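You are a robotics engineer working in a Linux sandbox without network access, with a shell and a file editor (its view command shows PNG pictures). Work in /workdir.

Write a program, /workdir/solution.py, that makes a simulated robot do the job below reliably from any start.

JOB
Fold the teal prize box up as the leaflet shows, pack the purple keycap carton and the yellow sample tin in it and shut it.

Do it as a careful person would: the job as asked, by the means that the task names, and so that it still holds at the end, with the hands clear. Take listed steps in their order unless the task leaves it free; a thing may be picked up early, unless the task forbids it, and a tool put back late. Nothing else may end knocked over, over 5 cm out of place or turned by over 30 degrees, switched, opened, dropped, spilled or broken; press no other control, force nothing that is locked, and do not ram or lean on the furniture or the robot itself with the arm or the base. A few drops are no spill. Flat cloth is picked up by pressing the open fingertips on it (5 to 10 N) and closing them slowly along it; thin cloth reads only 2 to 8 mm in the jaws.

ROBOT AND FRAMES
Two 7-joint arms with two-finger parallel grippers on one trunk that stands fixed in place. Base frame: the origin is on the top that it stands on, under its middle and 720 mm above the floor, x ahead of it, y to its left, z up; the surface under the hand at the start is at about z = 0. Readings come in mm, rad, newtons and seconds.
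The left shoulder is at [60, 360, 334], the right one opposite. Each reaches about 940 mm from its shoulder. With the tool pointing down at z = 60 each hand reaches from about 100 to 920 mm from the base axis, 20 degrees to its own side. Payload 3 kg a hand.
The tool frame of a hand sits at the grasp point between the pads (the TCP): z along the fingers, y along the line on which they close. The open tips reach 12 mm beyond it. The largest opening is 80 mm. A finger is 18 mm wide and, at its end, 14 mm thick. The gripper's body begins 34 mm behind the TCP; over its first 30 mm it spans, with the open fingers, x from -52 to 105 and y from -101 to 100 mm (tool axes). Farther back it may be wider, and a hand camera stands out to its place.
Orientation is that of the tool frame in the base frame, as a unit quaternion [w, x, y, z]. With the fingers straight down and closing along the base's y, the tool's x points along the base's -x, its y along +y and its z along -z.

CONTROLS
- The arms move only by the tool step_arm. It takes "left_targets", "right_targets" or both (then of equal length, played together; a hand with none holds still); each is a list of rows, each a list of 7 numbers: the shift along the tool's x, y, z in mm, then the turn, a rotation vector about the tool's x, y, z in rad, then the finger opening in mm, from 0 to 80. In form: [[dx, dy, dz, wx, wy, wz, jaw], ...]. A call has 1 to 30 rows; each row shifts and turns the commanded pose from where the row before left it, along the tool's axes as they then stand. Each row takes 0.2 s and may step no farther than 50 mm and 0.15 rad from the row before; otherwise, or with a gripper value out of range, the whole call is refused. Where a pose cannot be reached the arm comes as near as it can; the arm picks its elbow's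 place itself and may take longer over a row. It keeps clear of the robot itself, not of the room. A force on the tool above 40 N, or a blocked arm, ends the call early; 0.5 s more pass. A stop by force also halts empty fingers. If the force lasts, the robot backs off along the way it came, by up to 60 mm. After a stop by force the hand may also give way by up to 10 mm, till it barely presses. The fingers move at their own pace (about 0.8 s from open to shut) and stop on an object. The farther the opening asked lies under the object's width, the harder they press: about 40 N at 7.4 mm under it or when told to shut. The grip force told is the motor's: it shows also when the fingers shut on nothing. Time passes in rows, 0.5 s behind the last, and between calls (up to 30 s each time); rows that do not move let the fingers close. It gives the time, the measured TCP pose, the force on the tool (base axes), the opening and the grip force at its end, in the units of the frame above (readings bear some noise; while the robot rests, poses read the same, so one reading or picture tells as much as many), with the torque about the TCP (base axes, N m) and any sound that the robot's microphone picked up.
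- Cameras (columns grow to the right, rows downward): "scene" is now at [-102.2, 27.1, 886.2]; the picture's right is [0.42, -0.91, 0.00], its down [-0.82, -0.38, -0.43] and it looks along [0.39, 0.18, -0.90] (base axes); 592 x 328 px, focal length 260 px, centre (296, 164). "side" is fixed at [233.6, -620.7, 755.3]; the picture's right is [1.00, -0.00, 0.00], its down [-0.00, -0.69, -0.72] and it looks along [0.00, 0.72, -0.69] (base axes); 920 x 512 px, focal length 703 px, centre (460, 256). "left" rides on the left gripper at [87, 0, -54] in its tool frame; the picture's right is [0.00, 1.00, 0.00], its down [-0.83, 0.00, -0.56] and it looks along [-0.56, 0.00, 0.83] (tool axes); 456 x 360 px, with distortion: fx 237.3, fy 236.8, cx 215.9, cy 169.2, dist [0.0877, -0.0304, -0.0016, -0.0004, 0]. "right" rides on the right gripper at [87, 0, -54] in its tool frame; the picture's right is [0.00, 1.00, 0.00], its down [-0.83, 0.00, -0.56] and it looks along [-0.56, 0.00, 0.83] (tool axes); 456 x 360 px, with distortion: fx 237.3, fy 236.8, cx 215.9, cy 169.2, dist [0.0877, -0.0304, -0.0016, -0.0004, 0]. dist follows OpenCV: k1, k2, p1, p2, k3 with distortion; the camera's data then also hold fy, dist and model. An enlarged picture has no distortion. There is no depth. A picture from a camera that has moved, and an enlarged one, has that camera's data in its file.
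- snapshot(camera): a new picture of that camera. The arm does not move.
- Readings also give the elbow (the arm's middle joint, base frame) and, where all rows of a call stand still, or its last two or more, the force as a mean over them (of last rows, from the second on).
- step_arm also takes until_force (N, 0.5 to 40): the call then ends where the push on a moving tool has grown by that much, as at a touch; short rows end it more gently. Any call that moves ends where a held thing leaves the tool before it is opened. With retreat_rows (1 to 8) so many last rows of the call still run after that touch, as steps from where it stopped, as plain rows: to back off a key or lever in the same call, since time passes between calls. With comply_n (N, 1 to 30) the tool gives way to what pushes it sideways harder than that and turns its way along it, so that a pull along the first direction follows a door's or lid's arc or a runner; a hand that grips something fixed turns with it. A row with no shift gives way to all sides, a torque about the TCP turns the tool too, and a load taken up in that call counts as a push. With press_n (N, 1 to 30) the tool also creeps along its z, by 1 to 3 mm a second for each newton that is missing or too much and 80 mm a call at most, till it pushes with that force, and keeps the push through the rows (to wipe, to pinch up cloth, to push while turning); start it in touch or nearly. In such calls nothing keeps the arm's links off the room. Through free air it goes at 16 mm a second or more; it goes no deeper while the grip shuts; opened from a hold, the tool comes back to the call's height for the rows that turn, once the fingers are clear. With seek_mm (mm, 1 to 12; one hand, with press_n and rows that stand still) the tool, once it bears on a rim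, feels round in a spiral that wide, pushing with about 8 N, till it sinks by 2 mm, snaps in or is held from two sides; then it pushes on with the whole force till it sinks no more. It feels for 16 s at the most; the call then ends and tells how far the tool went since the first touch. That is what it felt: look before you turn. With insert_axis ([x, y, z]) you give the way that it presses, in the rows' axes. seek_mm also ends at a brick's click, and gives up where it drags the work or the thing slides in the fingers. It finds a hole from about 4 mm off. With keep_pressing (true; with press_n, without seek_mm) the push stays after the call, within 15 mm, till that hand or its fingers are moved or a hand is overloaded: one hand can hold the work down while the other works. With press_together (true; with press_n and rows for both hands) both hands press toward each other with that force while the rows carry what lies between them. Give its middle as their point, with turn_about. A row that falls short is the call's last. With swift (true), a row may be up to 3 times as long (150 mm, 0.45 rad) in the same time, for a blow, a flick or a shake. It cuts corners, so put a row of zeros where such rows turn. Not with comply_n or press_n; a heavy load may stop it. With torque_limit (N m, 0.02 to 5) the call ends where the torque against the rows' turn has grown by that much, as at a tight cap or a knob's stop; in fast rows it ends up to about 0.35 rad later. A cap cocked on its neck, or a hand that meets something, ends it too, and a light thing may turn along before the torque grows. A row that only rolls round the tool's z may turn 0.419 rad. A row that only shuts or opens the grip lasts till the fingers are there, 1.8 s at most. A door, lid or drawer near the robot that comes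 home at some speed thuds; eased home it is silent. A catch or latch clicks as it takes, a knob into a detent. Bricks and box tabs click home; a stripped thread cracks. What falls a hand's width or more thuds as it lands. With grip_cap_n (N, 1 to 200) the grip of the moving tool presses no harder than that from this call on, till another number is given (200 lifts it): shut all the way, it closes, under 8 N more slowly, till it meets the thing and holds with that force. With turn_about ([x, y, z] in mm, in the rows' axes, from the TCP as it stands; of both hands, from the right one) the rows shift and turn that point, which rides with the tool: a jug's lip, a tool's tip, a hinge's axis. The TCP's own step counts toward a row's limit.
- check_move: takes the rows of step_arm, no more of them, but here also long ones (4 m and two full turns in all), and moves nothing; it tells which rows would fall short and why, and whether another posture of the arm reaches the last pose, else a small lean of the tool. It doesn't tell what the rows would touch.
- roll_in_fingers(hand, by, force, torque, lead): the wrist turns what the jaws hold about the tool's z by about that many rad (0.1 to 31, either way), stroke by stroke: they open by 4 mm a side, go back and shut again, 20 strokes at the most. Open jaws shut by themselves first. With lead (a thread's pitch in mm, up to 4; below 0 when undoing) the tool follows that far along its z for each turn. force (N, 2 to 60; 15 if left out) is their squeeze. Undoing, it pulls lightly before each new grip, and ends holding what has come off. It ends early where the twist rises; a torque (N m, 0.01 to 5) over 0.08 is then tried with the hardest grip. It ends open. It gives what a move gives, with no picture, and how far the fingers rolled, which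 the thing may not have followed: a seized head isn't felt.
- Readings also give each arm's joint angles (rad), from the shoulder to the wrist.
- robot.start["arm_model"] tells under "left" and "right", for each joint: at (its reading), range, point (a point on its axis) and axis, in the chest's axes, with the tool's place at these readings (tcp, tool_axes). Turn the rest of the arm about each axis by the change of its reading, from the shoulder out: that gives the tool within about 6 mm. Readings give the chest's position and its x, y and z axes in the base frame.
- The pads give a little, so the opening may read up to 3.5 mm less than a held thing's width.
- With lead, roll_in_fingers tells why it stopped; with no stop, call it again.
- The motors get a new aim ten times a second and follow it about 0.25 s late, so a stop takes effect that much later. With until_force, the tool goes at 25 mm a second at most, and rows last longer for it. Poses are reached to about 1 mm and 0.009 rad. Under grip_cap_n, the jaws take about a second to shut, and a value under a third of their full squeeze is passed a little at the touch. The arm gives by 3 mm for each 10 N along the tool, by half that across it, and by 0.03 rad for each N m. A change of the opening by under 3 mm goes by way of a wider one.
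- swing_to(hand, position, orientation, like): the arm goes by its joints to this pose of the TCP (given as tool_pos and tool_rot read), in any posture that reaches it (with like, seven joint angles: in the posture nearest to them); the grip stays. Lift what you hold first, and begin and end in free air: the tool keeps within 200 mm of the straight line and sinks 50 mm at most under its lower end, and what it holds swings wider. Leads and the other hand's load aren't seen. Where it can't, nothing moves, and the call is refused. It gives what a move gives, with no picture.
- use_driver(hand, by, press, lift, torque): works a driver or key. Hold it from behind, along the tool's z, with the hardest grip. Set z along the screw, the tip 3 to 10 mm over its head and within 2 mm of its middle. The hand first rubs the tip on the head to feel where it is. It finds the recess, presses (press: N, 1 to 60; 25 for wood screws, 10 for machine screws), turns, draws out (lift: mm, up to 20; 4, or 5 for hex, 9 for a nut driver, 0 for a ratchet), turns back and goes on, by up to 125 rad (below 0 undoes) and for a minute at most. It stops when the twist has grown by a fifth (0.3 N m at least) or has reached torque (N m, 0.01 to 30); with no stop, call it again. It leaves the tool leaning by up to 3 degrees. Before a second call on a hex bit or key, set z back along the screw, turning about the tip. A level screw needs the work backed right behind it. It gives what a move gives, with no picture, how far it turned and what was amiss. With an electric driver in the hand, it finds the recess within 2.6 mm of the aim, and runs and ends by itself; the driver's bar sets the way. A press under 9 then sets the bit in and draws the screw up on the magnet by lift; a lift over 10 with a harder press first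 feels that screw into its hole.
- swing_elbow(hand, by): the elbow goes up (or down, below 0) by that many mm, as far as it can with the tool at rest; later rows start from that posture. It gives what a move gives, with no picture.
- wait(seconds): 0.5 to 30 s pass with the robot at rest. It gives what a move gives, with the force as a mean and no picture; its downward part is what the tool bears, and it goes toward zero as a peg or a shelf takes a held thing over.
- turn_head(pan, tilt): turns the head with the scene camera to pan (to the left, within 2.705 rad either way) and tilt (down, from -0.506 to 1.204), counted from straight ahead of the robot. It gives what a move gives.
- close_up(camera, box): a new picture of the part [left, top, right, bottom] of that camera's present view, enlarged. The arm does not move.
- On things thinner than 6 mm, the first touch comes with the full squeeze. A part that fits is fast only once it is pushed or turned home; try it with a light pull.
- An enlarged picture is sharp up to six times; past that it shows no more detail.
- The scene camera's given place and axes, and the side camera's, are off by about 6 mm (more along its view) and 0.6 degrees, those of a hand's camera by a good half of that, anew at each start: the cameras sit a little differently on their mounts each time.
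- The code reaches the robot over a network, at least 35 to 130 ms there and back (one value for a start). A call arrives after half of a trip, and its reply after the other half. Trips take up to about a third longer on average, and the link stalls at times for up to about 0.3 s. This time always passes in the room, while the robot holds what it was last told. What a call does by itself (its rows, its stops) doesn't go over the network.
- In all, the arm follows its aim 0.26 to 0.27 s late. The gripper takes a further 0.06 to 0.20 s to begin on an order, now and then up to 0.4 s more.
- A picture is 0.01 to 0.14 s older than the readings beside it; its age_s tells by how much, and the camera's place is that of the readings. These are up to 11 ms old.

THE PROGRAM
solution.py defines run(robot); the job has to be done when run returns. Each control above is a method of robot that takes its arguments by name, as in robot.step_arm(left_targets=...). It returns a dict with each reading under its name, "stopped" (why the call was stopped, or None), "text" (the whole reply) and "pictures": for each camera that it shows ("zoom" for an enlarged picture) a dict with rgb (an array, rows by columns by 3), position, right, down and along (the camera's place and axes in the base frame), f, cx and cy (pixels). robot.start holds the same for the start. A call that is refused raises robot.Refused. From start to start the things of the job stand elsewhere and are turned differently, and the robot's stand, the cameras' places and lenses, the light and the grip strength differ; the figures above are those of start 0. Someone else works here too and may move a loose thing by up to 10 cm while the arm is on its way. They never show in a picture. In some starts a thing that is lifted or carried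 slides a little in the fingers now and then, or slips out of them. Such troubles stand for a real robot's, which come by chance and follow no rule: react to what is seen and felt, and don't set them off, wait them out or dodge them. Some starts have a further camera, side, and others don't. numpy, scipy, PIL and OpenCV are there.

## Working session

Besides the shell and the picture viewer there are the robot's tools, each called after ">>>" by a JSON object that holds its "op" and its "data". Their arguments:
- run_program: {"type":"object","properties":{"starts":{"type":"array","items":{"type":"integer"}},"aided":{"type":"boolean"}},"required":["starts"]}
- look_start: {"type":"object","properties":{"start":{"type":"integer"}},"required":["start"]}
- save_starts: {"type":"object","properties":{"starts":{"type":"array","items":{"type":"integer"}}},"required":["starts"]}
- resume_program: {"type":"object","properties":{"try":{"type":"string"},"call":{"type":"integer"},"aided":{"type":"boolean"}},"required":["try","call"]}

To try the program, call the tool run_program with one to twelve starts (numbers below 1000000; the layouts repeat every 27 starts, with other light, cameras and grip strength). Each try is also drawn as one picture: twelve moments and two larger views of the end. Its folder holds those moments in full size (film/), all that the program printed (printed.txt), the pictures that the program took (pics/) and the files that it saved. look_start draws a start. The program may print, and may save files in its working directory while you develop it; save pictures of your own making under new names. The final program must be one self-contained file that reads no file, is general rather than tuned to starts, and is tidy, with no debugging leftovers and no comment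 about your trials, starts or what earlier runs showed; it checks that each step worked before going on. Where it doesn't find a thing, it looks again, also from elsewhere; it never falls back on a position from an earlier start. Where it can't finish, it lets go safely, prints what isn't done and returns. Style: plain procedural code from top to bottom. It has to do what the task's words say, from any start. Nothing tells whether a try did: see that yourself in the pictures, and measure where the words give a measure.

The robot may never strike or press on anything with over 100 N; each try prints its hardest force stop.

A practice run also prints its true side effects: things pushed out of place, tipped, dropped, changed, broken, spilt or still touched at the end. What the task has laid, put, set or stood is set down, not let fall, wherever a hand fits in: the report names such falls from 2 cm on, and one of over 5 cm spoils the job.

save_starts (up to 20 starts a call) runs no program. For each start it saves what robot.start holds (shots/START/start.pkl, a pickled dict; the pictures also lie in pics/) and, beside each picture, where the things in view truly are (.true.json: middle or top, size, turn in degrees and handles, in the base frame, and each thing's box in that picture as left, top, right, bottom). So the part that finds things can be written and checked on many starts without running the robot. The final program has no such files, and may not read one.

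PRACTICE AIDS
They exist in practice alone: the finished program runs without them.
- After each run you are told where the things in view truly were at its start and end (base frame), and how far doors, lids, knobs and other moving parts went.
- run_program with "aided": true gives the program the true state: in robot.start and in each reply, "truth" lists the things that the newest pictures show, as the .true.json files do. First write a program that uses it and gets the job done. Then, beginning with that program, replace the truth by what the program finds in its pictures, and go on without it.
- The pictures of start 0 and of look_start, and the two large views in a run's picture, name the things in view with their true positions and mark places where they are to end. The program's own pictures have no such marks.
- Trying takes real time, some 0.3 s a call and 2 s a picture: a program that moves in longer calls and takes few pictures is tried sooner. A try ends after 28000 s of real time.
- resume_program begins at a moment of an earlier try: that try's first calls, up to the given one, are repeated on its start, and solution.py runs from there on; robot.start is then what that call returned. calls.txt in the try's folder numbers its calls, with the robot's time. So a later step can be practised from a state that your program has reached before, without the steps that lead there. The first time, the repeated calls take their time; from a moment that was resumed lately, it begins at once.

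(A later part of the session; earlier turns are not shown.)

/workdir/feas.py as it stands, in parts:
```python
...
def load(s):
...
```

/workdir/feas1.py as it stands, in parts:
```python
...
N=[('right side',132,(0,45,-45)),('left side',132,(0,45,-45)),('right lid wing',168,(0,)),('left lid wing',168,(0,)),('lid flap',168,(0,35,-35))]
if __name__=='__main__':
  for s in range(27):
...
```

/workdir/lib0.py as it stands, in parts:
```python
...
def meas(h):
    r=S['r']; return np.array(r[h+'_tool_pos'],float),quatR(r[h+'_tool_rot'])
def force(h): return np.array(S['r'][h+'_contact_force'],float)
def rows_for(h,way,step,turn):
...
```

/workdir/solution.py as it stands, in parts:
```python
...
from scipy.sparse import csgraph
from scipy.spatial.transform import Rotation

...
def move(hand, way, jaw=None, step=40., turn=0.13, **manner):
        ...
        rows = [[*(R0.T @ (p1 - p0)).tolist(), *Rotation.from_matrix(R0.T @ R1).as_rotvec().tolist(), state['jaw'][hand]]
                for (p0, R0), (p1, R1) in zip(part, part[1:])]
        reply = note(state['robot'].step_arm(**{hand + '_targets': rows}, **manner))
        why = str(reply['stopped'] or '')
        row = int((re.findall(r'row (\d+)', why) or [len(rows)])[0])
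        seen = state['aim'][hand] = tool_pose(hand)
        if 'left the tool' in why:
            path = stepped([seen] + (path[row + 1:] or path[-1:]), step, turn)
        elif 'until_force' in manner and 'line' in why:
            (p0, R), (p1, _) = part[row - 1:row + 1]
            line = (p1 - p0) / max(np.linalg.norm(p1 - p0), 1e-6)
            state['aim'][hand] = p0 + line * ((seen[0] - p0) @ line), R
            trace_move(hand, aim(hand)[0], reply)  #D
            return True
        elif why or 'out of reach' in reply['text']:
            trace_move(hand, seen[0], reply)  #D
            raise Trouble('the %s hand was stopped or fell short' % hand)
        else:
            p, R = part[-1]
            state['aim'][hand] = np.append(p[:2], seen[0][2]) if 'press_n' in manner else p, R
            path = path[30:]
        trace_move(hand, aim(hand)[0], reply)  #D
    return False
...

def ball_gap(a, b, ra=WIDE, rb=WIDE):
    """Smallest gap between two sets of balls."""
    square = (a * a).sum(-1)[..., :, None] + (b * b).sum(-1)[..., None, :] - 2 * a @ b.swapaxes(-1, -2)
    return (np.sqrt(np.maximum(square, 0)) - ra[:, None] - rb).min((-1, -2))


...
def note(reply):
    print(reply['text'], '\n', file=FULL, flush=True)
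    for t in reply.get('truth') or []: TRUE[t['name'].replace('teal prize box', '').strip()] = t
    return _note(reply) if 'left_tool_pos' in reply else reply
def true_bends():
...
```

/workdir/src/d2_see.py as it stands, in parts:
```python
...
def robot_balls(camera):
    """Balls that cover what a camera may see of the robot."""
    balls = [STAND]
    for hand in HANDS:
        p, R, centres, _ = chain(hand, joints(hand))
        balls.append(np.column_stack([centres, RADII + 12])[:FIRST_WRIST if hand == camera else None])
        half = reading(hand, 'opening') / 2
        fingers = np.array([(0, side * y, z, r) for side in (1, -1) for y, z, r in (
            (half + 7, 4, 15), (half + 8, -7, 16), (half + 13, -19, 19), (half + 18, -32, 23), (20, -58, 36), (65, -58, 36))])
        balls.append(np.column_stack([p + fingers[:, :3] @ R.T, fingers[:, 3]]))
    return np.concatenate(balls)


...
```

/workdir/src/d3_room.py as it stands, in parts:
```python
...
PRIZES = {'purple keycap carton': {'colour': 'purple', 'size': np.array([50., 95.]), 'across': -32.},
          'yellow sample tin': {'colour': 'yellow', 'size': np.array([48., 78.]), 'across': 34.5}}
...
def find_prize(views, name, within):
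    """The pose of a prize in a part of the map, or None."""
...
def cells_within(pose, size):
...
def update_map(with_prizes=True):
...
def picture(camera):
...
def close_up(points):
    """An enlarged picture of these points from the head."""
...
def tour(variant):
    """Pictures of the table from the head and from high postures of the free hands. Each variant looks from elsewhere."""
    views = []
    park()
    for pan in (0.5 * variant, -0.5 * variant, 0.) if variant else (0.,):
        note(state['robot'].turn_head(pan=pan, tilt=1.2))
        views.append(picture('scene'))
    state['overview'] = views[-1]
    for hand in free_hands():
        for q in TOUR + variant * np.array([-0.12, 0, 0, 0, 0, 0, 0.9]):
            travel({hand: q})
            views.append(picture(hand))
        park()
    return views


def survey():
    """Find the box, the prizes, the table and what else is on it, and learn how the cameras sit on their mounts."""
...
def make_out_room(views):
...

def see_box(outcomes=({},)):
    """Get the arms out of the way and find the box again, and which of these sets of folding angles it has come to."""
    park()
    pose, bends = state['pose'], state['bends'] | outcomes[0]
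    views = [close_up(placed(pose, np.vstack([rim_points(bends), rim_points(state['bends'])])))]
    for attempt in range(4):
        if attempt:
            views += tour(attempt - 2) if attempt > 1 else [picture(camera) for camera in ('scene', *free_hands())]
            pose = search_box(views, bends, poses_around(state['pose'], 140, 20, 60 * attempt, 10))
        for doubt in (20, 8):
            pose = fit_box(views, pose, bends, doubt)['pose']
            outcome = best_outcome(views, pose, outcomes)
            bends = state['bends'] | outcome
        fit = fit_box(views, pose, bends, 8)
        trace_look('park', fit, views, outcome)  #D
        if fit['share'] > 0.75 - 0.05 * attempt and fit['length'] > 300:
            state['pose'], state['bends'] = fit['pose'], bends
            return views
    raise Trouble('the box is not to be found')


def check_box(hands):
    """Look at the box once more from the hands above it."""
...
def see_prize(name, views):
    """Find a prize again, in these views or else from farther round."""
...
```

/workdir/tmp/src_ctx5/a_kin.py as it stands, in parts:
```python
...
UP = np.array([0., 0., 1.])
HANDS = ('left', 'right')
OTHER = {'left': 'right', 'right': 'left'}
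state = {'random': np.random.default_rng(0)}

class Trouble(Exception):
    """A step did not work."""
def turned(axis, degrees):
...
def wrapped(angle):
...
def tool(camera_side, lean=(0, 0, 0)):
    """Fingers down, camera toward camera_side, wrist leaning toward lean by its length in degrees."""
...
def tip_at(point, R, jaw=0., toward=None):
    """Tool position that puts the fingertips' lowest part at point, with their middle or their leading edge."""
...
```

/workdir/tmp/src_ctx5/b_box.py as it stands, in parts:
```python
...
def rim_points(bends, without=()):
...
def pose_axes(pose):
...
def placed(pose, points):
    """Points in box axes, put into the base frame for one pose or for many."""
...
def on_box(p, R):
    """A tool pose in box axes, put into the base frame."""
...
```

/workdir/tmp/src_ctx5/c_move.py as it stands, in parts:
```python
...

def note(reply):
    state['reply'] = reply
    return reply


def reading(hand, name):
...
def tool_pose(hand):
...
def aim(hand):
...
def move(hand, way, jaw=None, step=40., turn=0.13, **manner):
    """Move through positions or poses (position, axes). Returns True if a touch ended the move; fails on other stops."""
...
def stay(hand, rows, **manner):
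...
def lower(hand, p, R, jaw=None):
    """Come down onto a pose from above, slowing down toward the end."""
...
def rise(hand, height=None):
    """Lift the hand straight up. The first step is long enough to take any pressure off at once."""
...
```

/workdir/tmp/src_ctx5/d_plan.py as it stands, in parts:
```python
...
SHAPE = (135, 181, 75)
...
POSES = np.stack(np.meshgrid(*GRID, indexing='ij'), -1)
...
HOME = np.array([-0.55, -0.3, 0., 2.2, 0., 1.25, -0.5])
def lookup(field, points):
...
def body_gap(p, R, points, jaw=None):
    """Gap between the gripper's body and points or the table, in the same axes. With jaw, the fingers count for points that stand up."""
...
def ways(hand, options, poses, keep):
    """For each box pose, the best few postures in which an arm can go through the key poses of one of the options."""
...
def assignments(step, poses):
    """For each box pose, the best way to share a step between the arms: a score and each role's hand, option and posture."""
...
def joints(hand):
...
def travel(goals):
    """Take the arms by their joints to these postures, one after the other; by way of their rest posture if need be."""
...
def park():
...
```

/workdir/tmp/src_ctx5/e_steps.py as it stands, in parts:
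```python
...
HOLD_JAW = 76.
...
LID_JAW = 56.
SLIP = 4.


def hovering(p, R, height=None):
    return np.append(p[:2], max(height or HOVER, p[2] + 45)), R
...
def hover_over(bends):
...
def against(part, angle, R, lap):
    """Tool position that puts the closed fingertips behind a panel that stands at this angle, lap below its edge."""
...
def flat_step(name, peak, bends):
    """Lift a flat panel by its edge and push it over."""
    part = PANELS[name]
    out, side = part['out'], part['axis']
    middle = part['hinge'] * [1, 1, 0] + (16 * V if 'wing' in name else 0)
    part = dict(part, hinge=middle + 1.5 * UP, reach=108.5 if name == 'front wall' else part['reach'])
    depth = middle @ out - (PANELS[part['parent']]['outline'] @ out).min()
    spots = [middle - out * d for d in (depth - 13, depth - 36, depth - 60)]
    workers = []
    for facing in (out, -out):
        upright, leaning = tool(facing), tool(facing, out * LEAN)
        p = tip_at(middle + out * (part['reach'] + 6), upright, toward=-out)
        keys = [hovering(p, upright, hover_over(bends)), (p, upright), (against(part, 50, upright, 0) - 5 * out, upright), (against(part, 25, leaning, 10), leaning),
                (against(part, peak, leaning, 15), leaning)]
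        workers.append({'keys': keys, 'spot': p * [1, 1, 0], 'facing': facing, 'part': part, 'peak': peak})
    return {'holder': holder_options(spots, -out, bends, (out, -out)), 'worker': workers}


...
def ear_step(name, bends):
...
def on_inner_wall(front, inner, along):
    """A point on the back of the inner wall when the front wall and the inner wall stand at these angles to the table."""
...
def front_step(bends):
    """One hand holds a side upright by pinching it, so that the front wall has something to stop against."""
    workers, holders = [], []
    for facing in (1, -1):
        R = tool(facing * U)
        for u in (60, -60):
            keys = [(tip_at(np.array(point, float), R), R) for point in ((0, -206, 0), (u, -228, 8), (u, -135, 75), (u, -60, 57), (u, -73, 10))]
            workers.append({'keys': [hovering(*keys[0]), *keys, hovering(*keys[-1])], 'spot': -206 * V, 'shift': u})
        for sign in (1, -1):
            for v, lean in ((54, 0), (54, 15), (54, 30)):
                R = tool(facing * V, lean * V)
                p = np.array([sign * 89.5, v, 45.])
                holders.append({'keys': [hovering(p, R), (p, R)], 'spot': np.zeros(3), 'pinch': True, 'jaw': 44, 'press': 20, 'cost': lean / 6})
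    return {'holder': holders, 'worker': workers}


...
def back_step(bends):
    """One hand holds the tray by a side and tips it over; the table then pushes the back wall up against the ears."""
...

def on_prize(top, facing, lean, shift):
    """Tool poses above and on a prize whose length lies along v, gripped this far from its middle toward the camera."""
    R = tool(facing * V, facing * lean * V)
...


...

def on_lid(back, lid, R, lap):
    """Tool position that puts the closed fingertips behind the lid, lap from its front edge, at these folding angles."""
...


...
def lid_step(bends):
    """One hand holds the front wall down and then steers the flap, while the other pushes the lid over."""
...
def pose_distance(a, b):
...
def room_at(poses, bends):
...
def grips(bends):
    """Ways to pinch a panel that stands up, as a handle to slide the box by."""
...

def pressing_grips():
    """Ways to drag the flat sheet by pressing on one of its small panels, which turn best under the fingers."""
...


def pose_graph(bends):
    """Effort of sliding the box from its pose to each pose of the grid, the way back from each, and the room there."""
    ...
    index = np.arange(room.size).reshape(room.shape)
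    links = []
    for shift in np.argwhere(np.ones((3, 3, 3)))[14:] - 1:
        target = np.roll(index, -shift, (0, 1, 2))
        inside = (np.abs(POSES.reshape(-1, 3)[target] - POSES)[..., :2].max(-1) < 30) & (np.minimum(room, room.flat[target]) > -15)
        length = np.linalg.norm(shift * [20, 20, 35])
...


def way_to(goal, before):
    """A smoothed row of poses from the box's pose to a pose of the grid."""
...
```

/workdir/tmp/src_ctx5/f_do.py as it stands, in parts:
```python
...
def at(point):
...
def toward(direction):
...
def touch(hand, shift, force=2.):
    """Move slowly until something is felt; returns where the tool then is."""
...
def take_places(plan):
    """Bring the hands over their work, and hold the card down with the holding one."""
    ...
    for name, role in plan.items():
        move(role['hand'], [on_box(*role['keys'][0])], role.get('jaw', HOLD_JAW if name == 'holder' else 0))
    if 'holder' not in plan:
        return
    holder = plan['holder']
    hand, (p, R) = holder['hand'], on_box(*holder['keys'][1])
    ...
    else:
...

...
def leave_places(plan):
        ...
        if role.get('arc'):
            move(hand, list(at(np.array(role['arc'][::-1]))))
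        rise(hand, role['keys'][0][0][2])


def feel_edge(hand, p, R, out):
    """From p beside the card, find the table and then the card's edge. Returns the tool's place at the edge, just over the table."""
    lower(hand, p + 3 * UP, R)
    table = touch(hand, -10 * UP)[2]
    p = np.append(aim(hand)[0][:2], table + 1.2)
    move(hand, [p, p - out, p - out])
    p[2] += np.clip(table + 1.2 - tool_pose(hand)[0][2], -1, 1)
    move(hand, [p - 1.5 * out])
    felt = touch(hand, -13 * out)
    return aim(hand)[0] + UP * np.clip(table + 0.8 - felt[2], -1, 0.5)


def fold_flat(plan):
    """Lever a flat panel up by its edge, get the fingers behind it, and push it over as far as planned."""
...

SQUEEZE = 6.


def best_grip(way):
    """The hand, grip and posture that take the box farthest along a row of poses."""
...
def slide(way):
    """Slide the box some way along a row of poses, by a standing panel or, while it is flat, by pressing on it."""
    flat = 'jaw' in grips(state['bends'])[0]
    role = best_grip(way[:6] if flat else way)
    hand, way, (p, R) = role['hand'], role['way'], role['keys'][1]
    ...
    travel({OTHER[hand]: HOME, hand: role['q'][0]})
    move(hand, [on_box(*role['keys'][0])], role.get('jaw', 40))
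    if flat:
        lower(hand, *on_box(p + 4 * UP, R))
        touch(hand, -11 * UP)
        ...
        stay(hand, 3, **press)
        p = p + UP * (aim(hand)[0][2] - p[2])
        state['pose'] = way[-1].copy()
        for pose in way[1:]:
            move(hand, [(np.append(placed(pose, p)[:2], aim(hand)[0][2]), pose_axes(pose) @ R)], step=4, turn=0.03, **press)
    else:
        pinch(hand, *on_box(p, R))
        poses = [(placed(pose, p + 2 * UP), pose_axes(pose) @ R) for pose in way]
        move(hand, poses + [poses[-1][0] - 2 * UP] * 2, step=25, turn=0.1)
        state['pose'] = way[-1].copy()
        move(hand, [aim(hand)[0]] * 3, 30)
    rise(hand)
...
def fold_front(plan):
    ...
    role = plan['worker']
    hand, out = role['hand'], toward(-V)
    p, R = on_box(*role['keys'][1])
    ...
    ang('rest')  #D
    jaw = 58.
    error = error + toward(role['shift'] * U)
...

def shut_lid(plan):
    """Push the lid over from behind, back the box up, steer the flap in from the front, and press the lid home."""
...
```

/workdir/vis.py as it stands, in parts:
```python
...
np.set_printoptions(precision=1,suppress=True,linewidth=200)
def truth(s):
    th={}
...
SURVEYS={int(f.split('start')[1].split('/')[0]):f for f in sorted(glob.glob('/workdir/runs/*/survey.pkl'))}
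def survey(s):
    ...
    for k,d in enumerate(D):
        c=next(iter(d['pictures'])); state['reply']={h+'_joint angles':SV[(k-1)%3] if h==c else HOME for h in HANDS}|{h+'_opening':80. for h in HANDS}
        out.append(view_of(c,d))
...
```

```bash
cd /workdir && python3 - <<'E'
s=open('src/f_do.py').read()
s=s.replace('''        move(role['hand'], [on_box(*role['keys'][0])], role.get('jaw', HOLD_JAW if name == 'holder' else 0))
    if 'holder' not in plan:
''','''        move(role['hand'], [on_box(*role['keys'][0])], role.get('jaw', HOLD_JAW if name == 'holder' else 0))
    check_box(goals)
    if 'holder' not in plan:
''')
s=s.replace('''            move(hand, list(at(np.array(role['arc'][::-1]))))
        rise(hand, role['keys'][0][0][2])
''','''            move(hand, list(at(np.array(role['arc'][::-1]))))
        rise(hand, role['keys'][0][0][2])


def back_off():
    """After a mishap, let go of the card and lift the hands clear, the higher one first."""
    state['aim'] = {hand: tool_pose(hand) for hand in HANDS}
    for hand in sorted(HANDS, key=lambda hand: -aim(hand)[0][2]):
        height = hover_over(state['bends'])
        if aim(hand)[0][2] < height - 10:
            try:
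                if hand in free_hands() and 1 < reading(hand, 'opening') < 24:
                    stay(hand, 2, jaw=26)
                rise(hand, height)
            except Trouble:
                move(hand, [aim(hand)[0] - 30 * aim(hand)[1][:, 2]])
''')
a=s.index('def fold_flat'); b=s.index('def best_grip')
s=s[:a]+'''def lever_up(plan, edge_at, top, rest):
    """Squeeze a flat panel by its edge, lead that up to the angle top and let it spring back to rest.

    edge_at tells where the edge is at an angle and a squeeze. Returns by how much it was felt off its expected place.
    """
    role = plan['worker']
    hand, out = role['hand'], toward(role['out'])
    p, R = on_box(*role['keys'][1])
    edge = feel_edge(hand, p, R, out)
    log('    edge error', (edge - p) @ out + 6, 'table', aim(hand)[0][2] - p[2])  #D

    def pin(angle, squeeze):
        return edge + toward(edge_at(angle, squeeze) - edge_at(0, 0))

    move(hand, [pin(0, squeeze) for squeeze in (2, 4, SQUEEZE, SQUEEZE)])
    move(hand, [pin(angle, SQUEEZE + angle / 50) for angle in (1, 2.5, 5, 8, 11, 15)])
    ang('15')  #D
    move(hand, [pin(angle, SQUEEZE + angle / 50) for angle in np.arange(19, top + 1, 3.9)])
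    ang('lifted')  #D
    move(hand, [pin(angle, 6 * (angle - top) / (top - rest)) for angle in np.linspace(top, rest, 6)] + [pin(rest, -6) + 3 * out])
    ang('rest')  #D
    return out * ((edge - p) @ out + 6)


def fold_flat(plan):
    """Raise a flat panel, get the fingers behind it, and push it over far enough for it to stay up."""
    role = plan['worker']
    hand, part, peak, leaning = role['hand'], role['part'], role['peak'], role['keys'][3][1]
    rest, error = state['bends'].get(role['name'], 0.), 0.

    def edge_at(angle, squeeze):
        return turned(part['axis'], angle) @ ((part['reach'] - squeeze) * part['out'] - 1.5 * UP)

    def behind(angle, gap=0.):
        lap = np.interp(angle, [22, 60, 125, 170], [8, 15, 15, 6])
        p, R = on_box(against(part, angle, leaning, lap) + gap * part['out'], leaning)
        return p + error, R

    if rest < 25:
        rest, error = 22., lever_up(plan, edge_at, 50, 22)
    else:
        lower(hand, *behind(rest, 16))
    move(hand, [behind(rest, 7), behind(rest, 2)], step=8)
    move(hand, [behind(angle, -1) for angle in np.arange(rest, 70, 4)])
    ang('70')  #D
    move(hand, [behind(angle) for angle in (*np.arange(max(rest, 74), peak - 3, 6), peak)])
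    note(state['robot'].wait(seconds=5))
    ang('peak')  #D
    rest = 0.65 * (peak - 16) - 12
    move(hand, [behind(angle) for angle in np.linspace(peak, rest, 7)] + [behind(rest, 8)])
    move(hand, [(aim(hand)[0] + 40 * UP, on_box(*role['keys'][1])[1])])
    ang('done')  #D


'''+s[b:]
s=s.replace('''    for hand in HANDS:
        found = ways(hand, options, way[:1], 80).get(0)''','''    for hand in free_hands():
        found = ways(hand, options, way[:1], 80).get(0)''')
s=s.replace('''    move(hand, [on_box(*role['keys'][0])], role.get('jaw', 40))
    if flat:''','''    move(hand, [on_box(*role['keys'][0])], role.get('jaw', 40))
    check_box([hand])
    if flat:''')
s=s.replace('''        p = p + UP * (aim(hand)[0][2] - p[2])
        state['pose'] = way[-1].copy()
        for pose in way[1:]:
            move(hand, [(np.append(placed(pose, p)[:2], aim(hand)[0][2]), pose_axes(pose) @ R)], step=4, turn=0.03, **press)
''','''        for pose in way[1:]:
            move(hand, [(np.append(placed(pose, p)[:2], aim(hand)[0][2]), pose_axes(pose) @ R)], step=4, turn=0.03, **press)
            state['pose'] = pose
''')
s=s.replace('''        poses = [(placed(pose, p + 2 * UP), pose_axes(pose) @ R) for pose in way]
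        move(hand, poses + [poses[-1][0] - 2 * UP] * 2, step=25, turn=0.1)
        state['pose'] = way[-1].copy()
''','''        poses = [(placed(pose, p + 2 * UP), pose_axes(pose) @ R) for pose in (state['pose'], *way[1:])]
        move(hand, poses + [poses[-1][0] - 2 * UP] * 2, step=25, turn=0.1)
        state['pose'] = way[-1]
''')
a=s.index("    hand, out = role['hand'], toward(-V)"); b=s.index("    jaw = 58.")
s=s[:a]+'''    hand, out, R = role['hand'], toward(-V), on_box(*role['keys'][1])[1]
    error = lever_up(plan, lambda angle, squeeze: on_inner_wall(0, angle, 48.7 - squeeze), 70, 24)
    move(hand, [aim(hand)[0] + 27 * out])
'''+s[b:]
s=s.replace('''def shut_lid(plan):''','''def free_hands():
    return [hand for hand in HANDS if not state['held'] or state['held']['hand'] != hand]


def holds_prize(hand):
    return 36 < reading(hand, 'opening') < 58


def pick_up(name, role):
    """Look at a prize from above, feel for what it lies on, and lift it."""
    hand, pose = role['hand'], state['prizes'][name]
    travel({OTHER[hand]: HOME, hand: role['q'][0]})
    (above, R), (p, _) = role['keys']
    views = []
    for higher in (0, 50):
        move(hand, [(placed(pose, above + higher * UP), pose_axes(pose) @ R)], role['jaw'])
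        views.append(picture(hand))
        seen = find_prize(views, name, cells_within(pose, (90, 90)))
        trace_prize(name, seen, views)  #D
        if seen is not None:
            break
    else:
        raise Trouble('the %s is not where it was' % name)
    seen[2] = pose[2] + wrapped(2 * (seen[2] - pose[2])) / 2
    if pose_distance(seen * [1, 1, 0.4], pose * [1, 1, 0.4]) > 30:
        raise Trouble('the %s has been moved' % name)
    p, R = placed(seen, p), pose_axes(seen) @ R
    lower(hand, p, R)
    if touch(hand, -18 * UP, 3)[2] > p[2] - 1.5:
        raise Trouble('the fingers are not beside the %s' % name)
    move(hand, [aim(hand)[0] + GRIP_HEIGHT * UP])
    stay(hand, 1, jaw=0)
    ang('gripped')  #D
    if not holds_prize(hand):
        stay(hand, 1, jaw=role['jaw'])
        raise Trouble('the %s hand did not get hold of the %s' % (hand, name))
    state['held'] = dict(role, name=name, origin=(p, R))
    move(hand, [aim(hand)[0] + 8 * UP, np.append(p[:2], above[2])], step=15)
    if not holds_prize(hand):
        raise Trouble('the %s slipped out of the fingers' % name)


def set_down(hand, p, R):
    """Lower the held prize till it rests on something near this pose, and let go."""
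    if not holds_prize(hand):
        raise Trouble('the prize slipped out of the fingers')
    move(hand, [(p + 70 * UP, R)])
    move(hand, [p + 26 * UP], step=10)
    touch(hand, -36 * UP, 4)
    ang('set down %.1f' % (aim(hand)[0][2] - p[2]))  #D
    state['held'] = None
    stay(hand, 2, jaw=reading(hand, 'opening') + 8)


def put_in(plan):
    set_down(plan['worker']['hand'], *on_box(*plan['worker']['keys'][1]))


def shut_lid(plan):''')
s=s.replace('''SQUEEZE = 6.


''','')
open('src/f_do.py','w').write(s)

s=open('src/e_steps.py').read()
s=s.replace('''SLIP = 4.
''','''SLIP = 4.
SQUEEZE = 6.
GRIP_HEIGHT = 6.
''')
s=s.replace("""'spot': p * [1, 1, 0], 'facing': facing, 'part': part, 'peak': peak})""","""'spot': p * [1, 1, 0], 'name': name, 'out': out, 'part': part, 'peak': peak})""")
s=s.replace("""'spot': -206 * V, 'shift': u})""","""'spot': -206 * V, 'out': -V, 'shift': u})""")
s=s.replace("""    part = dict(part, hinge=middle + 1.5 * UP, reach=108.5 if name == 'front wall' else part['reach'])""","""    part = dict(part, hinge=middle + 1.5 * UP)""")
a=s.index('def on_prize'); b=s.index('def on_lid')
s=s[:a]+'''def on_prize(bottom, facing, lean, shift):
    """Tool pose on a prize whose length lies along v, gripped this far from its middle toward the camera."""
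    R = tool(facing * V, facing * lean * V)
    return tip_at(bottom + facing * shift * V + GRIP_HEIGHT * UP, R), R


def put_options(u, hold):
    walls = rim_points(state['bends'])
    poses = [on_prize(np.array([u, 0, 3.]), facing, *hold) for facing in (1, -1)]
    return [{'keys': [(p + 105 * UP, R), (p, R)], 'spot': np.zeros(3)} for p, R in poses
            if min(body_gap(p + lift * UP, R, walls) for lift in (10, 25, 40)) > 0]


def pick_step(name):
    options = []
    for hold in [(lean, shift) for lean in (0, 10, -10, 20, -20) for shift in (0, 22, -22)]:
        for facing in (1, -1) if put_options(PRIZES[name]['across'], hold) else ():
            p, R = on_prize(7 * UP, facing, *hold)
            options.append({'keys': [(p + 62 * UP, R), (p, R)], 'spot': np.zeros(3), 'hold': hold, 'jaw': 70,
                            'cost': abs(hold[0]) / 1.5 + abs(hold[1]) / 6})
    return {'worker': options}


def put_step(name):
    """Putting a prize into the box, with the hand and the grip that have it or can best pick it up."""
    pick = state['held']
    if not pick:
        update_map(with_prizes=False)
        plan = assignments(pick_step(name), state['prizes'][name][None])[0][1]
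        update_map()
        if not plan:
            raise Trouble('no hand can get at the %s' % name)
        pick = plan['worker']
    return {'worker': put_options(PRIZES[name]['across'], pick['hold']), 'hands': (pick['hand'],), 'pick': pick}


'''+s[b:]
s=s.replace('''(np.minimum(room, room.flat[target]) > -15)''','''(np.minimum(room, room.flat[target]) > least)''')
s=s.replace('''    links = []
    for shift in np.argwhere''','''    least = min(room_at(state['pose'], bends), 0) - 15
    links = []
    for shift in np.argwhere''')
open('src/e_steps.py','w').write(s)

s=open('src/c_move.py').read()
s=s.replace('''def note(reply):
    state['reply'] = reply
    return reply
''','''def note(reply):
    state['reply'] = reply
    state['clicks'] += 'click' in reply['text']
    return reply
''')
open('src/c_move.py','w').write(s)

s=open('src/d3_room.py').read()
s=s.replace('''def see_box(outcomes=({},)):''','''def see_box(outcomes=({},), views=()):''')
s=s.replace('''    views = [close_up(placed(pose, np.vstack([rim_points(bends), rim_points(state['bends'])])))]''','''    views = [close_up(placed(pose, np.vstack([rim_points(bends), rim_points(state['bends'])]))), *views]''')
s=s.replace('''            views += tour(attempt - 2) if attempt > 1 else [picture(camera) for camera in ('scene', *free_hands())]
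''','''            views = views + tour(attempt - 2) if attempt > 1 else [views[0], picture('scene')]
''')
open('src/d3_room.py','w').write(s)
E
cat > src/g_run.py <<'E'


# ---------------------------------------------------------------- the job

SIDES = ['left side', 'right side']
EARS = ['left front ear', 'right front ear', 'left back ear', 'right back ear']
WINGS = ['left lid wing', 'right lid wing']
STAGES = [SIDES, EARS, ['front wall'], ['back wall'], WINGS + ['lid flap'], *[[name] for name in PRIZES], ['lid']]
ENOUGH = {**dict.fromkeys(SIDES, 62), **dict.fromkeys(EARS, 62), **dict.fromkeys(WINGS, 82),
          'front wall': 85, 'back wall': 12, 'lid flap': 42, 'lid': 86}


def is_done(name):
    return name not in state['prizes'] if name in PRIZES else state['bends'].get(name, 0) >= ENOUGH[name]


def step_for(name):
    """What a step asks of the hands, the function that does it, and the folding angles that it may end at, the expected first."""
    bends = state['bends']

    def angles(expected):
        return [{name: angle} for angle in (expected, *np.arange(0., 121, 4))]

    if name in PRIZES:
        return dict(put_step(name), act=put_in, outcomes=[{}])
    if name in EARS:
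        return dict(ear_step(name, bends), act=fold_ear, outcomes=angles(85))
    if name == 'back wall':
        return dict(back_step(bends), act=fold_back, outcomes=angles(22)[:14])
    if name == 'front wall':
        sprung = [{name: front, 'wall top': top, 'inner wall': inner} for front, top, inner in (
            (0, 0, 0), (0, 18, 6), (15, 30, 10), (30, 40, 25), (50, 40, 58), (70, 60, 70))]
        shut = dict.fromkeys([name, 'wall top', 'inner wall', *SIDES, *EARS[:2]], 90.)
        return dict(front_step(bends), act=fold_front, outcomes=[shut, *sprung])
    if name == 'lid':
        ajar = [{'back wall': back, name: lid, 'lid flap': flap} for back, lid, flap in (
            (89, 93, 85), (88, 84, 85), (88, 76, 85), (85, 65, 60), (75, 55, 60), (60, 50, 60), (45, 25, 60))]
        return dict(lid_step(bends), act=shut_lid, outcomes=[*ajar, {}])
    peak, rest = (132, 77) if name in SIDES else (168, 93) if name in WINGS else (108, 57)
    return dict(flat_step(name, peak, bends), act=fold_flat, outcomes=angles(rest))


def rate(name, step, poses):
    """Scores and plans for a step at these poses of the box; no panel that it raises may lie under the robot's stand."""
    rim = rim_points({**state['bends'], name: state['bends'].get(name, 0) + 15})
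    free = np.nonzero(lookup(state['stand'], placed(poses, rim[rim[:, 2] > 4])).min(-1) > -4)[0]
    found = dict(zip(free, assignments(step, poses[free]))) if len(free) else {}
    return [found.get(i, (-99., None)) for i in range(len(poses))]


def choose_place(steps, shunned):
    """A pose of the grid that is easy to get to and serves these steps well, and the best of their scores there."""
    effort, before, room = pose_graph(state['bends'])
    poses = POSES.reshape(-1, 3)
    price = effort / (50 if is_flat() else 150) + np.clip(20 - room, 0, None) / 3
    for pose in shunned:
        price[pose_distance(poses, pose) < 45] += 8
    free = np.nonzero((room > 3) & np.isfinite(effort))[0]
    free = free[np.argsort(price[free] / 2 - state['random'].gumbel(size=len(free)))]
    best = (-99., None, -99.)
    for batch in np.split(free, [400, 1000, 2000, 3500, 5000])[:-1]:
        if len(batch) == 0 or best[2] > 14:
            break
        scores = np.array([[score for score, plan in rate(name, step, poses[batch])] for name, step in steps.items()])
        value = scores.max(0) + 4 * (scores > 12).sum(0) - price[batch]
        if value.max() > best[0] and scores[:, value.argmax()].max() > 0:
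            best = value.max(), batch[value.argmax()], scores[:, value.argmax()].max()
    if best[1] is None:
        raise Trouble('there is no place where the arms could work on the box')
    log('PLACE', poses[best[1]] * [1, 1, 57.3], 'score %.0f effort %.0f room %.0f free %d' % (best[2], effort[best[1]], room[best[1]], len(free)))  #D
    return best[1:]


def carry_out(name, step, plan):
    """Try a step once, then look at what came of it."""
    views = []
    try:
        if name in PRIZES and not state['held']:
            pick_up(name, step['pick'])
        take_places(plan)
        step['act'](plan)
        leave_places(plan)
        views = [picture(role['hand']) for role in plan.values()]
    except Trouble as why:
        print('%s: %s' % (name, why))
        back_off()
    views = see_box(step['outcomes'], views)
    if state['held'] and not holds_prize(state['held']['hand']):
        state['held'] = None
    if name in PRIZES and not state['held']:
        state['prizes'][name] = pose = see_prize(name, views)
        if (np.abs((pose - state['pose']) * [1, 1, 0] @ pose_axes(state['pose']))[:2] < [75, 60]).all():
            del state['prizes'][name]
        update_map()


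def work_through(names):
    """Do these steps in whichever order suits. Where the arms cannot get at any of them, slide the box first."""
    tries, goal, wanted, shunned = dict.fromkeys(names, 0), None, 10., []
    for turn in range(16 + 4 * len(names)):
        steps = {name: step_for(name) for name in names if not is_done(name) and tries[name] < 5}
        if not steps:
            break
        for name, step in steps.items():
            for option in step['worker'] + step.get('holder', []):
                option['cost'] = option.get('cost', 0) + state['random'].normal(0, 3 * min(tries[name], 2))
        rated = {name: rate(name, step, state['pose'][None])[0] for name, step in steps.items()}
        name = max(rated, key=lambda name: rated[name][0])
        score, plan = rated[name]
        score -= 8 * sum(pose_distance(pose, state['pose']) < 45 for pose in shunned[1:])
        if score < wanted and (goal is None or pose_distance(POSES.reshape(-1, 3)[goal], state['pose']) < 15):
            shunned += [] if goal is None else [state['pose']]
            goal, best = choose_place(steps, shunned)
            wanted = min(best - 3, 4 if is_flat() else 12)
        if plan and score >= wanted:
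            trace_plan(name, score, plan)  #D
            tries[name] += 1
            carry_out(name, steps[name], plan)
            shunned += [] if is_done(name) else [state['pose']]
            goal, wanted = None, 10.
            continue
        try:
            slide(way_to(goal, pose_graph(state['bends'])[1]))
        except Trouble as why:
            print('sliding the box: %s' % why)
            back_off()
            shunned.append(POSES.reshape(-1, 3)[goal])
            goal = None
        see_box()
    if not all(map(is_done, names)):
        raise Trouble('a step would not work')


def give_up():
    """Put back a prize that is still in the hand, and get the arms out of the way."""
    back_off()
    held = state['held']
    if held:
        travel({OTHER[held['hand']]: HOME, held['hand']: held['q'][0]})
        set_down(held['hand'], *held['origin'])
        rise(held['hand'])
    park()


def run(robot):
    state.update(robot=robot, random=np.random.default_rng(0), clicks=0, held=None, pose=np.zeros(3), bends={},
                 prizes=dict.fromkeys(PRIZES), heights=np.zeros(SHAPE[:2]), mounts=np.zeros((3, 6)), whites=np.ones((3, 3), 'f4'))
    note(robot.start)
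    state['aim'] = {hand: tool_pose(hand) for hand in HANDS}
    state['jaw'] = dict.fromkeys(HANDS, 80.)
    try:
        survey()
        for names in STAGES:
            work_through(names)
        print('The box is folded, packed and shut.')
    except Trouble as why:
        print('Not finished, since %s. Not done: %s.' % (why, ', '.join(name for names in STAGES for name in names if not is_done(name))))
        try:
            give_up()
        except Trouble as why:
            print('The arms could not be put away, since %s.' % why)
E
python3 - <<'E'
s=open('/workdir/src/e_steps.py').read()
s=s.replace('''def pressing_grips():''','''def is_flat():
    return 'name' not in grips(state['bends'])[0]


def pressing_grips():''')
open('/workdir/src/e_steps.py','w').write(s)
s=open('/workdir/src/f_do.py').read()
s=s.replace("""    flat = 'jaw' in grips(state['bends'])[0]
""","""    flat = is_flat()
""")
open('/workdir/src/f_do.py','w').write(s)
s=open('/workdir/src/a_kin.py').read()
s=s.replace("state = {'random': np.random.default_rng(0)}","state = {}")
open('/workdir/src/a_kin.py','w').write(s)
E
cat > src/dbg.py <<'E'


# ---- debugging layer
import time, pickle, builtins
np.set_printoptions(precision=1, suppress=True, linewidth=200)
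LOG = open('log.txt', 'w')
FULL = open('full.txt', 'w')
TRUE = {}
def log(*a): builtins.print(*a, file=LOG, flush=True)
def print(*a): log('PRINT', *a); builtins.print(*a)
def absorb(reply):
    for t in reply.get('truth') or []: TRUE[t['name'].replace('teal prize box', '').strip()] = t
_note = note
def note(reply):
    builtins.print(reply['text'], '\n', file=FULL, flush=True)
    absorb(reply)
    return _note(reply)
_view_of = view_of
def view_of(camera, reply):
    absorb(reply); state['npic'] = state.get('npic', 0) + 1
    return dict(_view_of(camera, reply), raw=(camera, {'pictures': reply['pictures']}, {k: v for k, v in state['reply'].items() if 'joint a' in k or 'opening' in k}))
def true_bends():
    return {n: t['now'] for n, t in TRUE.items() if 'now' in t}
def true_pose():
    b = TRUE['']; return np.array([b['centre'][0], b['centre'][1], np.radians(b['yaw'])])
def short(n): return ''.join(w[0] for w in n.split()).upper()
def angles():
    if '' not in TRUE: return ''
    return ' '.join(f"{short(n)}={a:.0f}" for n, a in sorted(true_bends().items()) if abs(a) > 0.4) + ' @' + str([TRUE[''].get(k) for k in ('centre', 'yaw', 'tilt')]).replace('.0', '')
def trace_move(hand, p, reply):
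    B = pose_axes(state.get('pose', np.zeros(3))).T; m = tool_pose(hand)[0]; c = state.get('pose', np.zeros(3)) * [1, 1, 0]
    extra = [l[:130] for l in reply['text'].split('\n') if l and not l.startswith(('left_', 'right_', 'chest', 'head', 't:', 'stopped', 'stops so', 'left joints', 'right joints')) and 'changed by as' not in l]
    stop = 'STOP ' + str(reply['stopped'])[11:70] if reply['stopped'] else ''
    log(f"  t{reply['t']:.0f} {hand[0]}", B @ (m - c), 'e', B @ (m - p), 'F', B @ reading(hand, 'contact_force'), 'j', reply[hand + '_opening'], stop, extra or '')
def trace_swing(hand, q, reply):
    d = np.abs(joints(hand) - q).max()
    log(f"  t{reply['t']:.0f} {hand[0]} swing dq {d:.2f} e", tool_pose(hand)[0] - aim(hand)[0], reply['stopped'] or '')
def ang(text=''): log('    >', text, angles(), state['reply'].get('sound') or '')
def pose_error(pose, true):
    return np.append(((pose - true) * [1, 1, 0] @ pose_axes(true))[:2], np.degrees(wrapped(pose[2] - true[2])))
def dump(kind, views, **more):
    state['ndump'] = state.get('ndump', 0) + 1
    pickle.dump(dict(kind=kind, raw=[v['raw'] for v in views], true=dict(TRUE), **{k: state[k] for k in ('pose', 'bends', 'mounts', 'whites')},
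                     heights=state['heights'].astype('f2'), **more), open('look%03d.pkl' % state['ndump'], 'wb'))
    return state['ndump']
def trace_look(kind, fit, views, outcome=None):
    err = pose_error(fit['pose'], true_pose()) if '' in TRUE else ''
    log('LOOK', dump(kind, views, outcome=outcome), kind, 'pic', state['npic'], 'share %.2f len %d' % (fit['share'], fit['length']), 'moved', pose_error(fit['pose'], state['pose']), 'err', err,
        {short(n): (round(float(a)), round(float(fit['bends'][n])), true_bends().get(n)) for n, a in (outcome or {}).items()} or '')
def trace_prize(name, seen, views):
    t = TRUE.get(name); err = pose_error(seen, np.array([*t['centre'][:2], np.radians(t['yaw'])])) if t and seen is not None else seen
    log('PRIZE', dump(name, views), name, 'score %.2f' % state.get('score', 0), 'err', err)
def trace_plan(name, score, plan):
    log('PLAN', name, round(score), 't', state['reply']['t'], state['pose'] * [1, 1, 57.3], {r: (plan[r]['hand'], plan[r]['spot'].round(), plan[r]['keys'][1][1][:, 0], plan[r]['keys'][1][1][:, 2]) for r in plan})
E
cat > mk.sh <<'E'
#!/bin/sh
cd /workdir/src; cat a_kin.py b_box.py c_move.py d_plan.py d2_see.py d3_room.py e_steps.py f_do.py g_run.py dbg.py $1 > ../solution.py; python3 -m py_compile ../solution.py
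E
./mk.sh; python3 -m pyflakes solution.py 2>&1 | head
```

```text
python3.13: No module named pyflakes
```

```bash
cd /workdir && sed -i "s/^def truth(s):/state['random']=np.random.default_rng(0)\ndef truth(s):/" vis.py && cat > tmp/t15.py <<'E'
exec(open('/workdir/vis.py').read())
out={}
for s in sorted(SURVEYS):
    V_=survey(s); state['bends']={}
    assert make_out_room(V_)
    out[s]={k:state[k] for k in ('pose','prizes','board','table top','heights')}
pickle.dump(out,open('tmp/rooms.pkl','wb'))
E
cat > fake.py <<'E'
import sys, os, pickle, time, builtins
os.makedirs('/workdir/tmp/fake', exist_ok=True); os.chdir('/workdir/tmp/fake')
src = open('/workdir/solution.py').read()
ROOMS = pickle.load(open('/workdir/tmp/rooms.pkl', 'rb'))
def one(s, seed=0):
    G = {}
    exec(src.replace("'log.txt'", f"'log{s}.txt'").replace("'full.txt'", "'/dev/null'").replace('default_rng(0)', f'default_rng({seed})'), G)
    np, state, chain, follow, Rotation = G['np'], G['state'], G['chain'], G['follow'], G['Rotation']
    events = []; rng = np.random.default_rng(seed); worst = {'slack': 99, 'around': 99, 'arms': 99}
    class Robot:
        class Refused(Exception): pass
        def __init__(s):
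            s.q = {h: G['HOME'].copy() for h in G['HANDS']}; s.jaw = {h: 80. for h in s.q}; s.t = 0; s.calls = 0; s.thick = {h: 3 for h in s.q}; s.start = s.reply()
        def reply(s, stopped=None, text=''):
            s.calls += 1; r = {'t': s.t, 'stopped': stopped, 'text': text}
            for h, q in s.q.items():
                p, R = chain(h, q)[:2]
                r |= {h + '_tool_pos': p, h + '_tool_rot': np.roll(Rotation.from_matrix(R).as_quat(), 1), h + '_joint angles': q, h + '_opening': s.jaw[h], h + '_contact_force': np.zeros(3)}
            return r
        def watch(s, h):
            balls = chain(h, s.q[h])[2]
            now = {'slack': G['slack'](s.q[h]), 'around': (G['lookup'](state['space'], balls[5:]) - G['RADII'][5:]).min(), 'arms': G['ball_gap'](balls, chain(G['OTHER'][h], s.q[G['OTHER'][h]])[2])}
            for k, v in now.items():
                if v < -2 and not (k == 'around' and s.thick[h] > 9): events.append(f'!{k}{v:.0f}')
        def step_arm(s, left_targets=None, right_targets=None, **m):
            h, rows = ('left', left_targets) if left_targets else ('right', right_targets)
            p, R = chain(h, s.q[h])[:2]; assert len(rows) <= 30
            for i, r in enumerate(rows):
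                assert np.linalg.norm(r[:3]) <= 50 and np.linalg.norm(r[3:6]) <= .15 and 0 <= r[6] <= 80, r
                p = p + R @ r[:3]; R = R @ Rotation.from_rotvec(r[3:6]).as_matrix(); s.t += .2
                if np.any(r[:6]): s.q[h] = follow(h, s.q[h], p, R)
                s.jaw[h] = max(r[6], s.thick[h]) if r[6] < 45 else r[6]
                if G['slack'](s.q[h]) < -3 or np.linalg.norm(chain(h, s.q[h])[0] - p) > 3:
                    s.q[h] = np.clip(s.q[h], G['LOW'], G['HIGH']); events.append('!REACH'); return s.reply(text='out of reach')
                if i % 4 == 3 or i == len(rows) - 1: s.watch(h)
                if 'until_force' in m and i + 1 >= min(len(rows) * (.46 if len(rows) < 28 else .9), 28): return s.reply(f'row {i + 1} line')
            s.t += .6; return s.reply()
        def swing_to(s, hand, position, like, orientation):
            q0 = s.q[hand]
            for q in np.linspace(q0, like, 6): s.q[hand] = q; s.watch(hand)
            s.t += 2.5; return s.reply()
        def wait(s, seconds): s.t += seconds; return s.reply()
    robot = Robot(); room = pickle.loads(pickle.dumps(ROOMS[s]))
    def survey(): state.update(room); G['update_map']()
    def see_box(outcomes=({},), views=()):
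        G['park'](); ok = not state.pop('trouble', False)
        state['bends'] = state['bends'] | (outcomes[0] if ok else {}); state['ok'] = ok
        state['pose'] = state['pose'] + rng.normal(size=3) * [1, 1, .006] * (6 if G['is_flat']() else 2); return []
    def see_prize(name, views): return state['pose'].copy() if state['ok'] else state['prizes'][name]
    def wrap(name, before=None, after=None):
        f = G[name]
        def g(*a, **k):
            if before: before(*a)
            r = f(*a, **k)
            if after: after(*a)
            return r
        G[name] = g
    G.update(survey=survey, see_box=see_box, see_prize=see_prize, check_box=lambda hands: None, picture=lambda c: None, trace_prize=lambda *a: None,
             find_prize=lambda v, n, w: state['prizes'][n].copy())
    G['print'] = lambda *a: (events.append('<' + ' '.join(map(str, a))[:90] + '>'), G['log'](*a))
    wrap('trace_plan', lambda n, sc, p: events.append(f"{G['short'](n)}{sc:.0f}"))
    wrap('slide', lambda w: events.append('~'), lambda w: events.append('%.0f' % G['pose_distance'](w[0], state['pose'])))
    wrap('back_off', lambda: state.update(trouble=True))
    wrap('pick_up', lambda n, r: (robot.thick.update({r['hand']: 48}), events.append(str(r['hold']))))
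    wrap('put_in', None, lambda p: robot.thick.update(left=3, right=3))
    t = time.time(); G['run'](robot)
    out = []
    for e in events:
        if out and e[0] == '!' and out[-1][:4] == e[:4]: out[-1] = max(e, out[-1], key=lambda x: (len(x), x))
        else: out.append(e)
    builtins.print(s, 'sim %d calls %d cpu %d:' % (robot.t, robot.calls, time.time() - t), ' '.join(out).replace('~ ', '~').replace('<The box is folded, packed and shut.>', 'OK'), flush=True)
if __name__ == '__main__':
    seed = int(os.environ.get('SEED', 0))
    for s in map(int, sys.argv[1:]): one(s, seed)
E
export OMP_NUM_THREADS=1 OPENBLAS_NUM_THREADS=1; python3 tmp/t15.py && python3 fake.py 23
```

```text
23 sim 980 calls 527 cpu 57: ~176 RS16 ~292 LS21 RBE21 LFE19 !REACH <left front ear: the right hand was stopped or fell short> !REACH LFE20 LBE11 ~102 RFE22 ~177 FW21 !REACH <front wall: the left hand was stopped or fell short> FW22 !REACH <front wall: the left hand was stopped or fell short> FW24 ~78 BW21 ~174 LF21 LLW17 ~144 RLW21 PKC22 (-10, 0) YST22 (-10, -22) ~192 L22 OK
```

```bash
cd /workdir && grep -n -B7 -A3 "fell short" tmp/fake/log23.txt | cut -c1-200 | head -70; grep PLAN tmp/fake/log23.txt | sed 's/array//g' | cut -c1-220
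```

```text
139-  t211 l [ 60.2 185.  105. ] e [ 0. -0. -0.] F [0. 0. 0.] j 76.0  
140-  t212 r [ -94.6 -114.   105. ] e [ 0.  0. -0.] F [0. 0. 0.] j 44.0  
141-  t213 l [ 60.2 185.   41.7] e [ 0. -0. -0.] F [0. 0. 0.] j 76.0  
142-  t214 l [ 60.2 185.   21.7] e [ 0. -0. -0.] F [0. 0. 0.] j 76.0  
143-  t216 l [ 60.2 185.   16.2] e [ 0. -0.  0.] F [0. 0. 0.] j 76.0 STOP  
144-  t217 l [ 60.2 185.   16.2] e [ 0. -0.  0.] F [0. 0. 0.] j 76.0  
145-  t218 r [ -95.6 -117.6   74.4] e [0. 0. 0.] F [0. 0. 0.] j 44.0  ['out of reach']
146:left front ear: the right hand was stopped or fell short
147-  t219 r [ -95.6 -117.6  105. ] e [ 0.  0. -0.] F [0. 0. 0.] j 44.0  
148-  t219 l [ 60.5 182.1  73.7] e [0. 0. 0.] F [0. 0. 0.] j 76.0  ['out of reach']
149-  t220 l [ 73.1 182.3 101. ] e [-0. -0.  0.] F [0. 0. 0.] j 76.0  
--
265-  t407 l swing dq 0.00 e [0. 0. 0.] 
266-PLAN front wall 21 t 407.19999999999646 [338.  179.6  29.9] {'holder': ('left', array([0., 0., 0.]), array([0., 1., 0.]), array([ 0.,  0., -1.])), 'worker': ('right', array([  -0., -206.,   -0.]),
267-  t410 r swing dq 0.00 e [0. 0. 0.] 
268-  t412 l swing dq 0.00 e [0. 0. 0.] 
269-  t413 l [ 89.5  54.  105. ] e [ 0. -0. -0.] F [0. 0. 0.] j 44.0  
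270-  t414 r [   0. -206.  105.] e [ 0.  0. -0.] F [0. 0. 0.] j 3  
271-  t414 l [87.4 56.  87.5] e [0. 0. 0.] F [0. 0. 0.] j 44.0  ['out of reach']
272:front wall: the left hand was stopped or fell short
273-  t415 l [ 87.4  56.  117.5] e [-0.  0.  0.] F [0. 0. 0.] j 44.0  
274-  t417 l swing dq 0.00 e [0. 0. 0.] 
275-  t420 r swing dq 0.00 e [0. 0. 0.] 
276-PLAN front wall 22 t 419.9999999999965 [339.1 180.   30.1] {'holder': ('left', array([0., 0., 0.]), array([0., 1., 0.]), array([ 0.,  0., -1.])), 'worker': ('right', array([  -0., -206.,   -0.]), 
277-  t422 r swing dq 0.00 e [0. 0. 0.] 
278-  t425 l swing dq 0.00 e [0. 0. 0.] 
279-  t426 l [ 89.5  54.  105. ] e [ 0. -0. -0.] F [0. 0. 0.] j 44.0  
280-  t427 r [   0. -206.  105.] e [ 0.  0. -0.] F [0. 0. 0.] j 3  
281-  t427 l [87.3 56.  87.8] e [0. 0. 0.] F [0. 0. 0.] j 44.0  ['out of reach']
282:front wall: the left hand was stopped or fell short
283-  t428 l [ 87.3  56.  117.8] e [-0.  0.  0.] F [0. 0. 0.] j 44.0  
284-  t430 l swing dq 0.00 e [0. 0. 0.] 
285-  t433 r swing dq 0.00 e [0. 0. 0.] 
PLAN right side 16 t 21.79999999999998 [220.8  79.2 -48.7] {'holder': ('left', ([-30.,   0.,   0.]), ([-1.,  0.,  0.]), ([ 0.,  0., -1.])), 'worker': ('right', ([157.,   0.,   0.]), ([1., 0., 0.]), ([ 0.,  0., -1.]))}
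PLAN left side 21 t 95.50000000000034 [322.6  61.9  29.5] {'holder': ('left', ([54.,  0.,  0.]), ([1., 0., 0.]), ([ 0.,  0., -1.])), 'worker': ('right', ([-157.,    0.,    0.]), ([-1.,  0.,  0.]), ([ 0.,  0., -1.]))}
PLAN right back ear 21 t 150.3000000000001 [320.1  60.6  29.5] {'holder': ('right', ([  -0., -150.,   -0.]), ([0., 1., 0.]), ([ 0.,  0., -1.])), 'worker': ('left', ([0., 0., 0.]), ([ 0., -1.,  0.]), ([-0.1,  0. , -1. ]))
PLAN left front ear 19 t 202.7999999999991 [315.4  60.2  28.7] {'holder': ('left', ([ 55., 185.,   0.]), ([ 0.9,  0. , -0.4]), ([-0.4,  0. , -0.9])), 'worker': ('right', ([0., 0., 0.]), ([ 0., -1.,  0.]), ([ 0.1,  0. , -
PLAN left front ear 20 t 227.39999999999876 [314.   59.1  28.5] {'holder': ('left', ([ 55., 200.,   0.]), ([-0.9,  0. ,  0.4]), ([-0.4,  0. , -0.9])), 'worker': ('right', ([0., 0., 0.]), ([0., 1., 0.]), ([ 0.1,  0. , -1.
PLAN left back ear 11 t 272.39999999999793 [314.8  61.2  28.4] {'holder': ('left', ([  -0., -172.,   -0.]), ([0. , 1. , 0.3]), ([ 0. ,  0.3, -1. ])), 'worker': ('right', ([0., 0., 0.]), ([0., 1., 0.]), ([ 0.1,  0. , -1. 
PLAN right front ear 22 t 344.2999999999972 [321.8  40.2  -0.5] {'holder': ('left', ([ 55., 185.,   0.]), ([1., 0., 0.]), ([ 0.,  0., -1.])), 'worker': ('right', ([0., 0., 0.]), ([ 0., -1.,  0.]), ([-0.1,  0. , -1. ]))}
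PLAN front wall 21 t 407.19999999999646 [338.  179.6  29.9] {'holder': ('left', ([0., 0., 0.]), ([0., 1., 0.]), ([ 0.,  0., -1.])), 'worker': ('right', ([  -0., -206.,   -0.]), ([-1.,  0.,  0.]), ([ 0.,  0., -1.]))}
PLAN front wall 22 t 419.9999999999965 [339.1 180.   30.1] {'holder': ('left', ([0., 0., 0.]), ([0., 1., 0.]), ([ 0.,  0., -1.])), 'worker': ('right', ([  -0., -206.,   -0.]), ([-1.,  0.,  0.]), ([ 0.,  0., -1.]))}
PLAN front wall 24 t 432.7999999999965 [337.8 179.8  30.7] {'holder': ('left', ([0., 0., 0.]), ([ 0., -1.,  0.]), ([ 0.,  0., -1.])), 'worker': ('right', ([  -0., -206.,   -0.]), ([-1.,  0.,  0.]), ([ 0.,  0., -1.]))}
PLAN back wall 21 t 533.8999999999961 [342.7 161.6  10.2] {'worker': ('left', ([  0., 130.,   0.]), ([0. , 0.9, 0.4]), ([ 0. ,  0.4, -0.9]))}
PLAN lid flap 21 t 581.3000000000004 [383.6   2.6   0.2] {'holder': ('right', ([  0., 143.,   0.]), ([ 0., -1.,  0.]), ([ 0.,  0., -1.])), 'worker': ('left', ([  0., 331.,   0.]), ([0., 1., 0.]), ([ 0.,  0., -1.]))}
PLAN left lid wing 17 t 642.3000000000063 [381.2   2.6   0.7] {'holder': ('left', ([ 49., 216.,   0.]), ([-0.9,  0. ,  0.5]), ([-0.5,  0. , -0.9])), 'worker': ('right', ([-143.,  216.,    0.]), ([-1.,  0.,  0.]), ([ 0., 
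PLAN right lid wing 21 t 732.8000000000142 [421.4 -22.4  39.5] {'holder': ('right', ([-49., 216.,   0.]), ([-1.,  0.,  0.]), ([ 0.,  0., -1.])), 'worker': ('left', ([143., 216.,   0.]), ([1., 0., 0.]), ([ 0.,  0., -1.]))
PLAN purple keycap carton 22 t 796.0000000000206 [420.5 -24.7  40.7] {'worker': ('left', ([0., 0., 0.]), ([0. , 1. , 0.2]), ([ 0. ,  0.2, -1. ]))}
PLAN yellow sample tin 22 t 840.2000000000237 [419.5 -24.   40.6] {'worker': ('left', ([0., 0., 0.]), ([ 0. , -1. ,  0.2]), ([ 0. , -0.2, -1. ]))}
PLAN lid 22 t 905.0000000000284 [375.6 100.1   0.5] {'holder': ('right', ([0., 0., 0.]), ([ 0. , -0.8, -0.6]), ([ 0. ,  0.6, -0.8])), 'worker': ('left', ([0., 0., 0.]), ([-1.,  0.,  0.]), ([ 0. , -0.6, -0.8]))}
```

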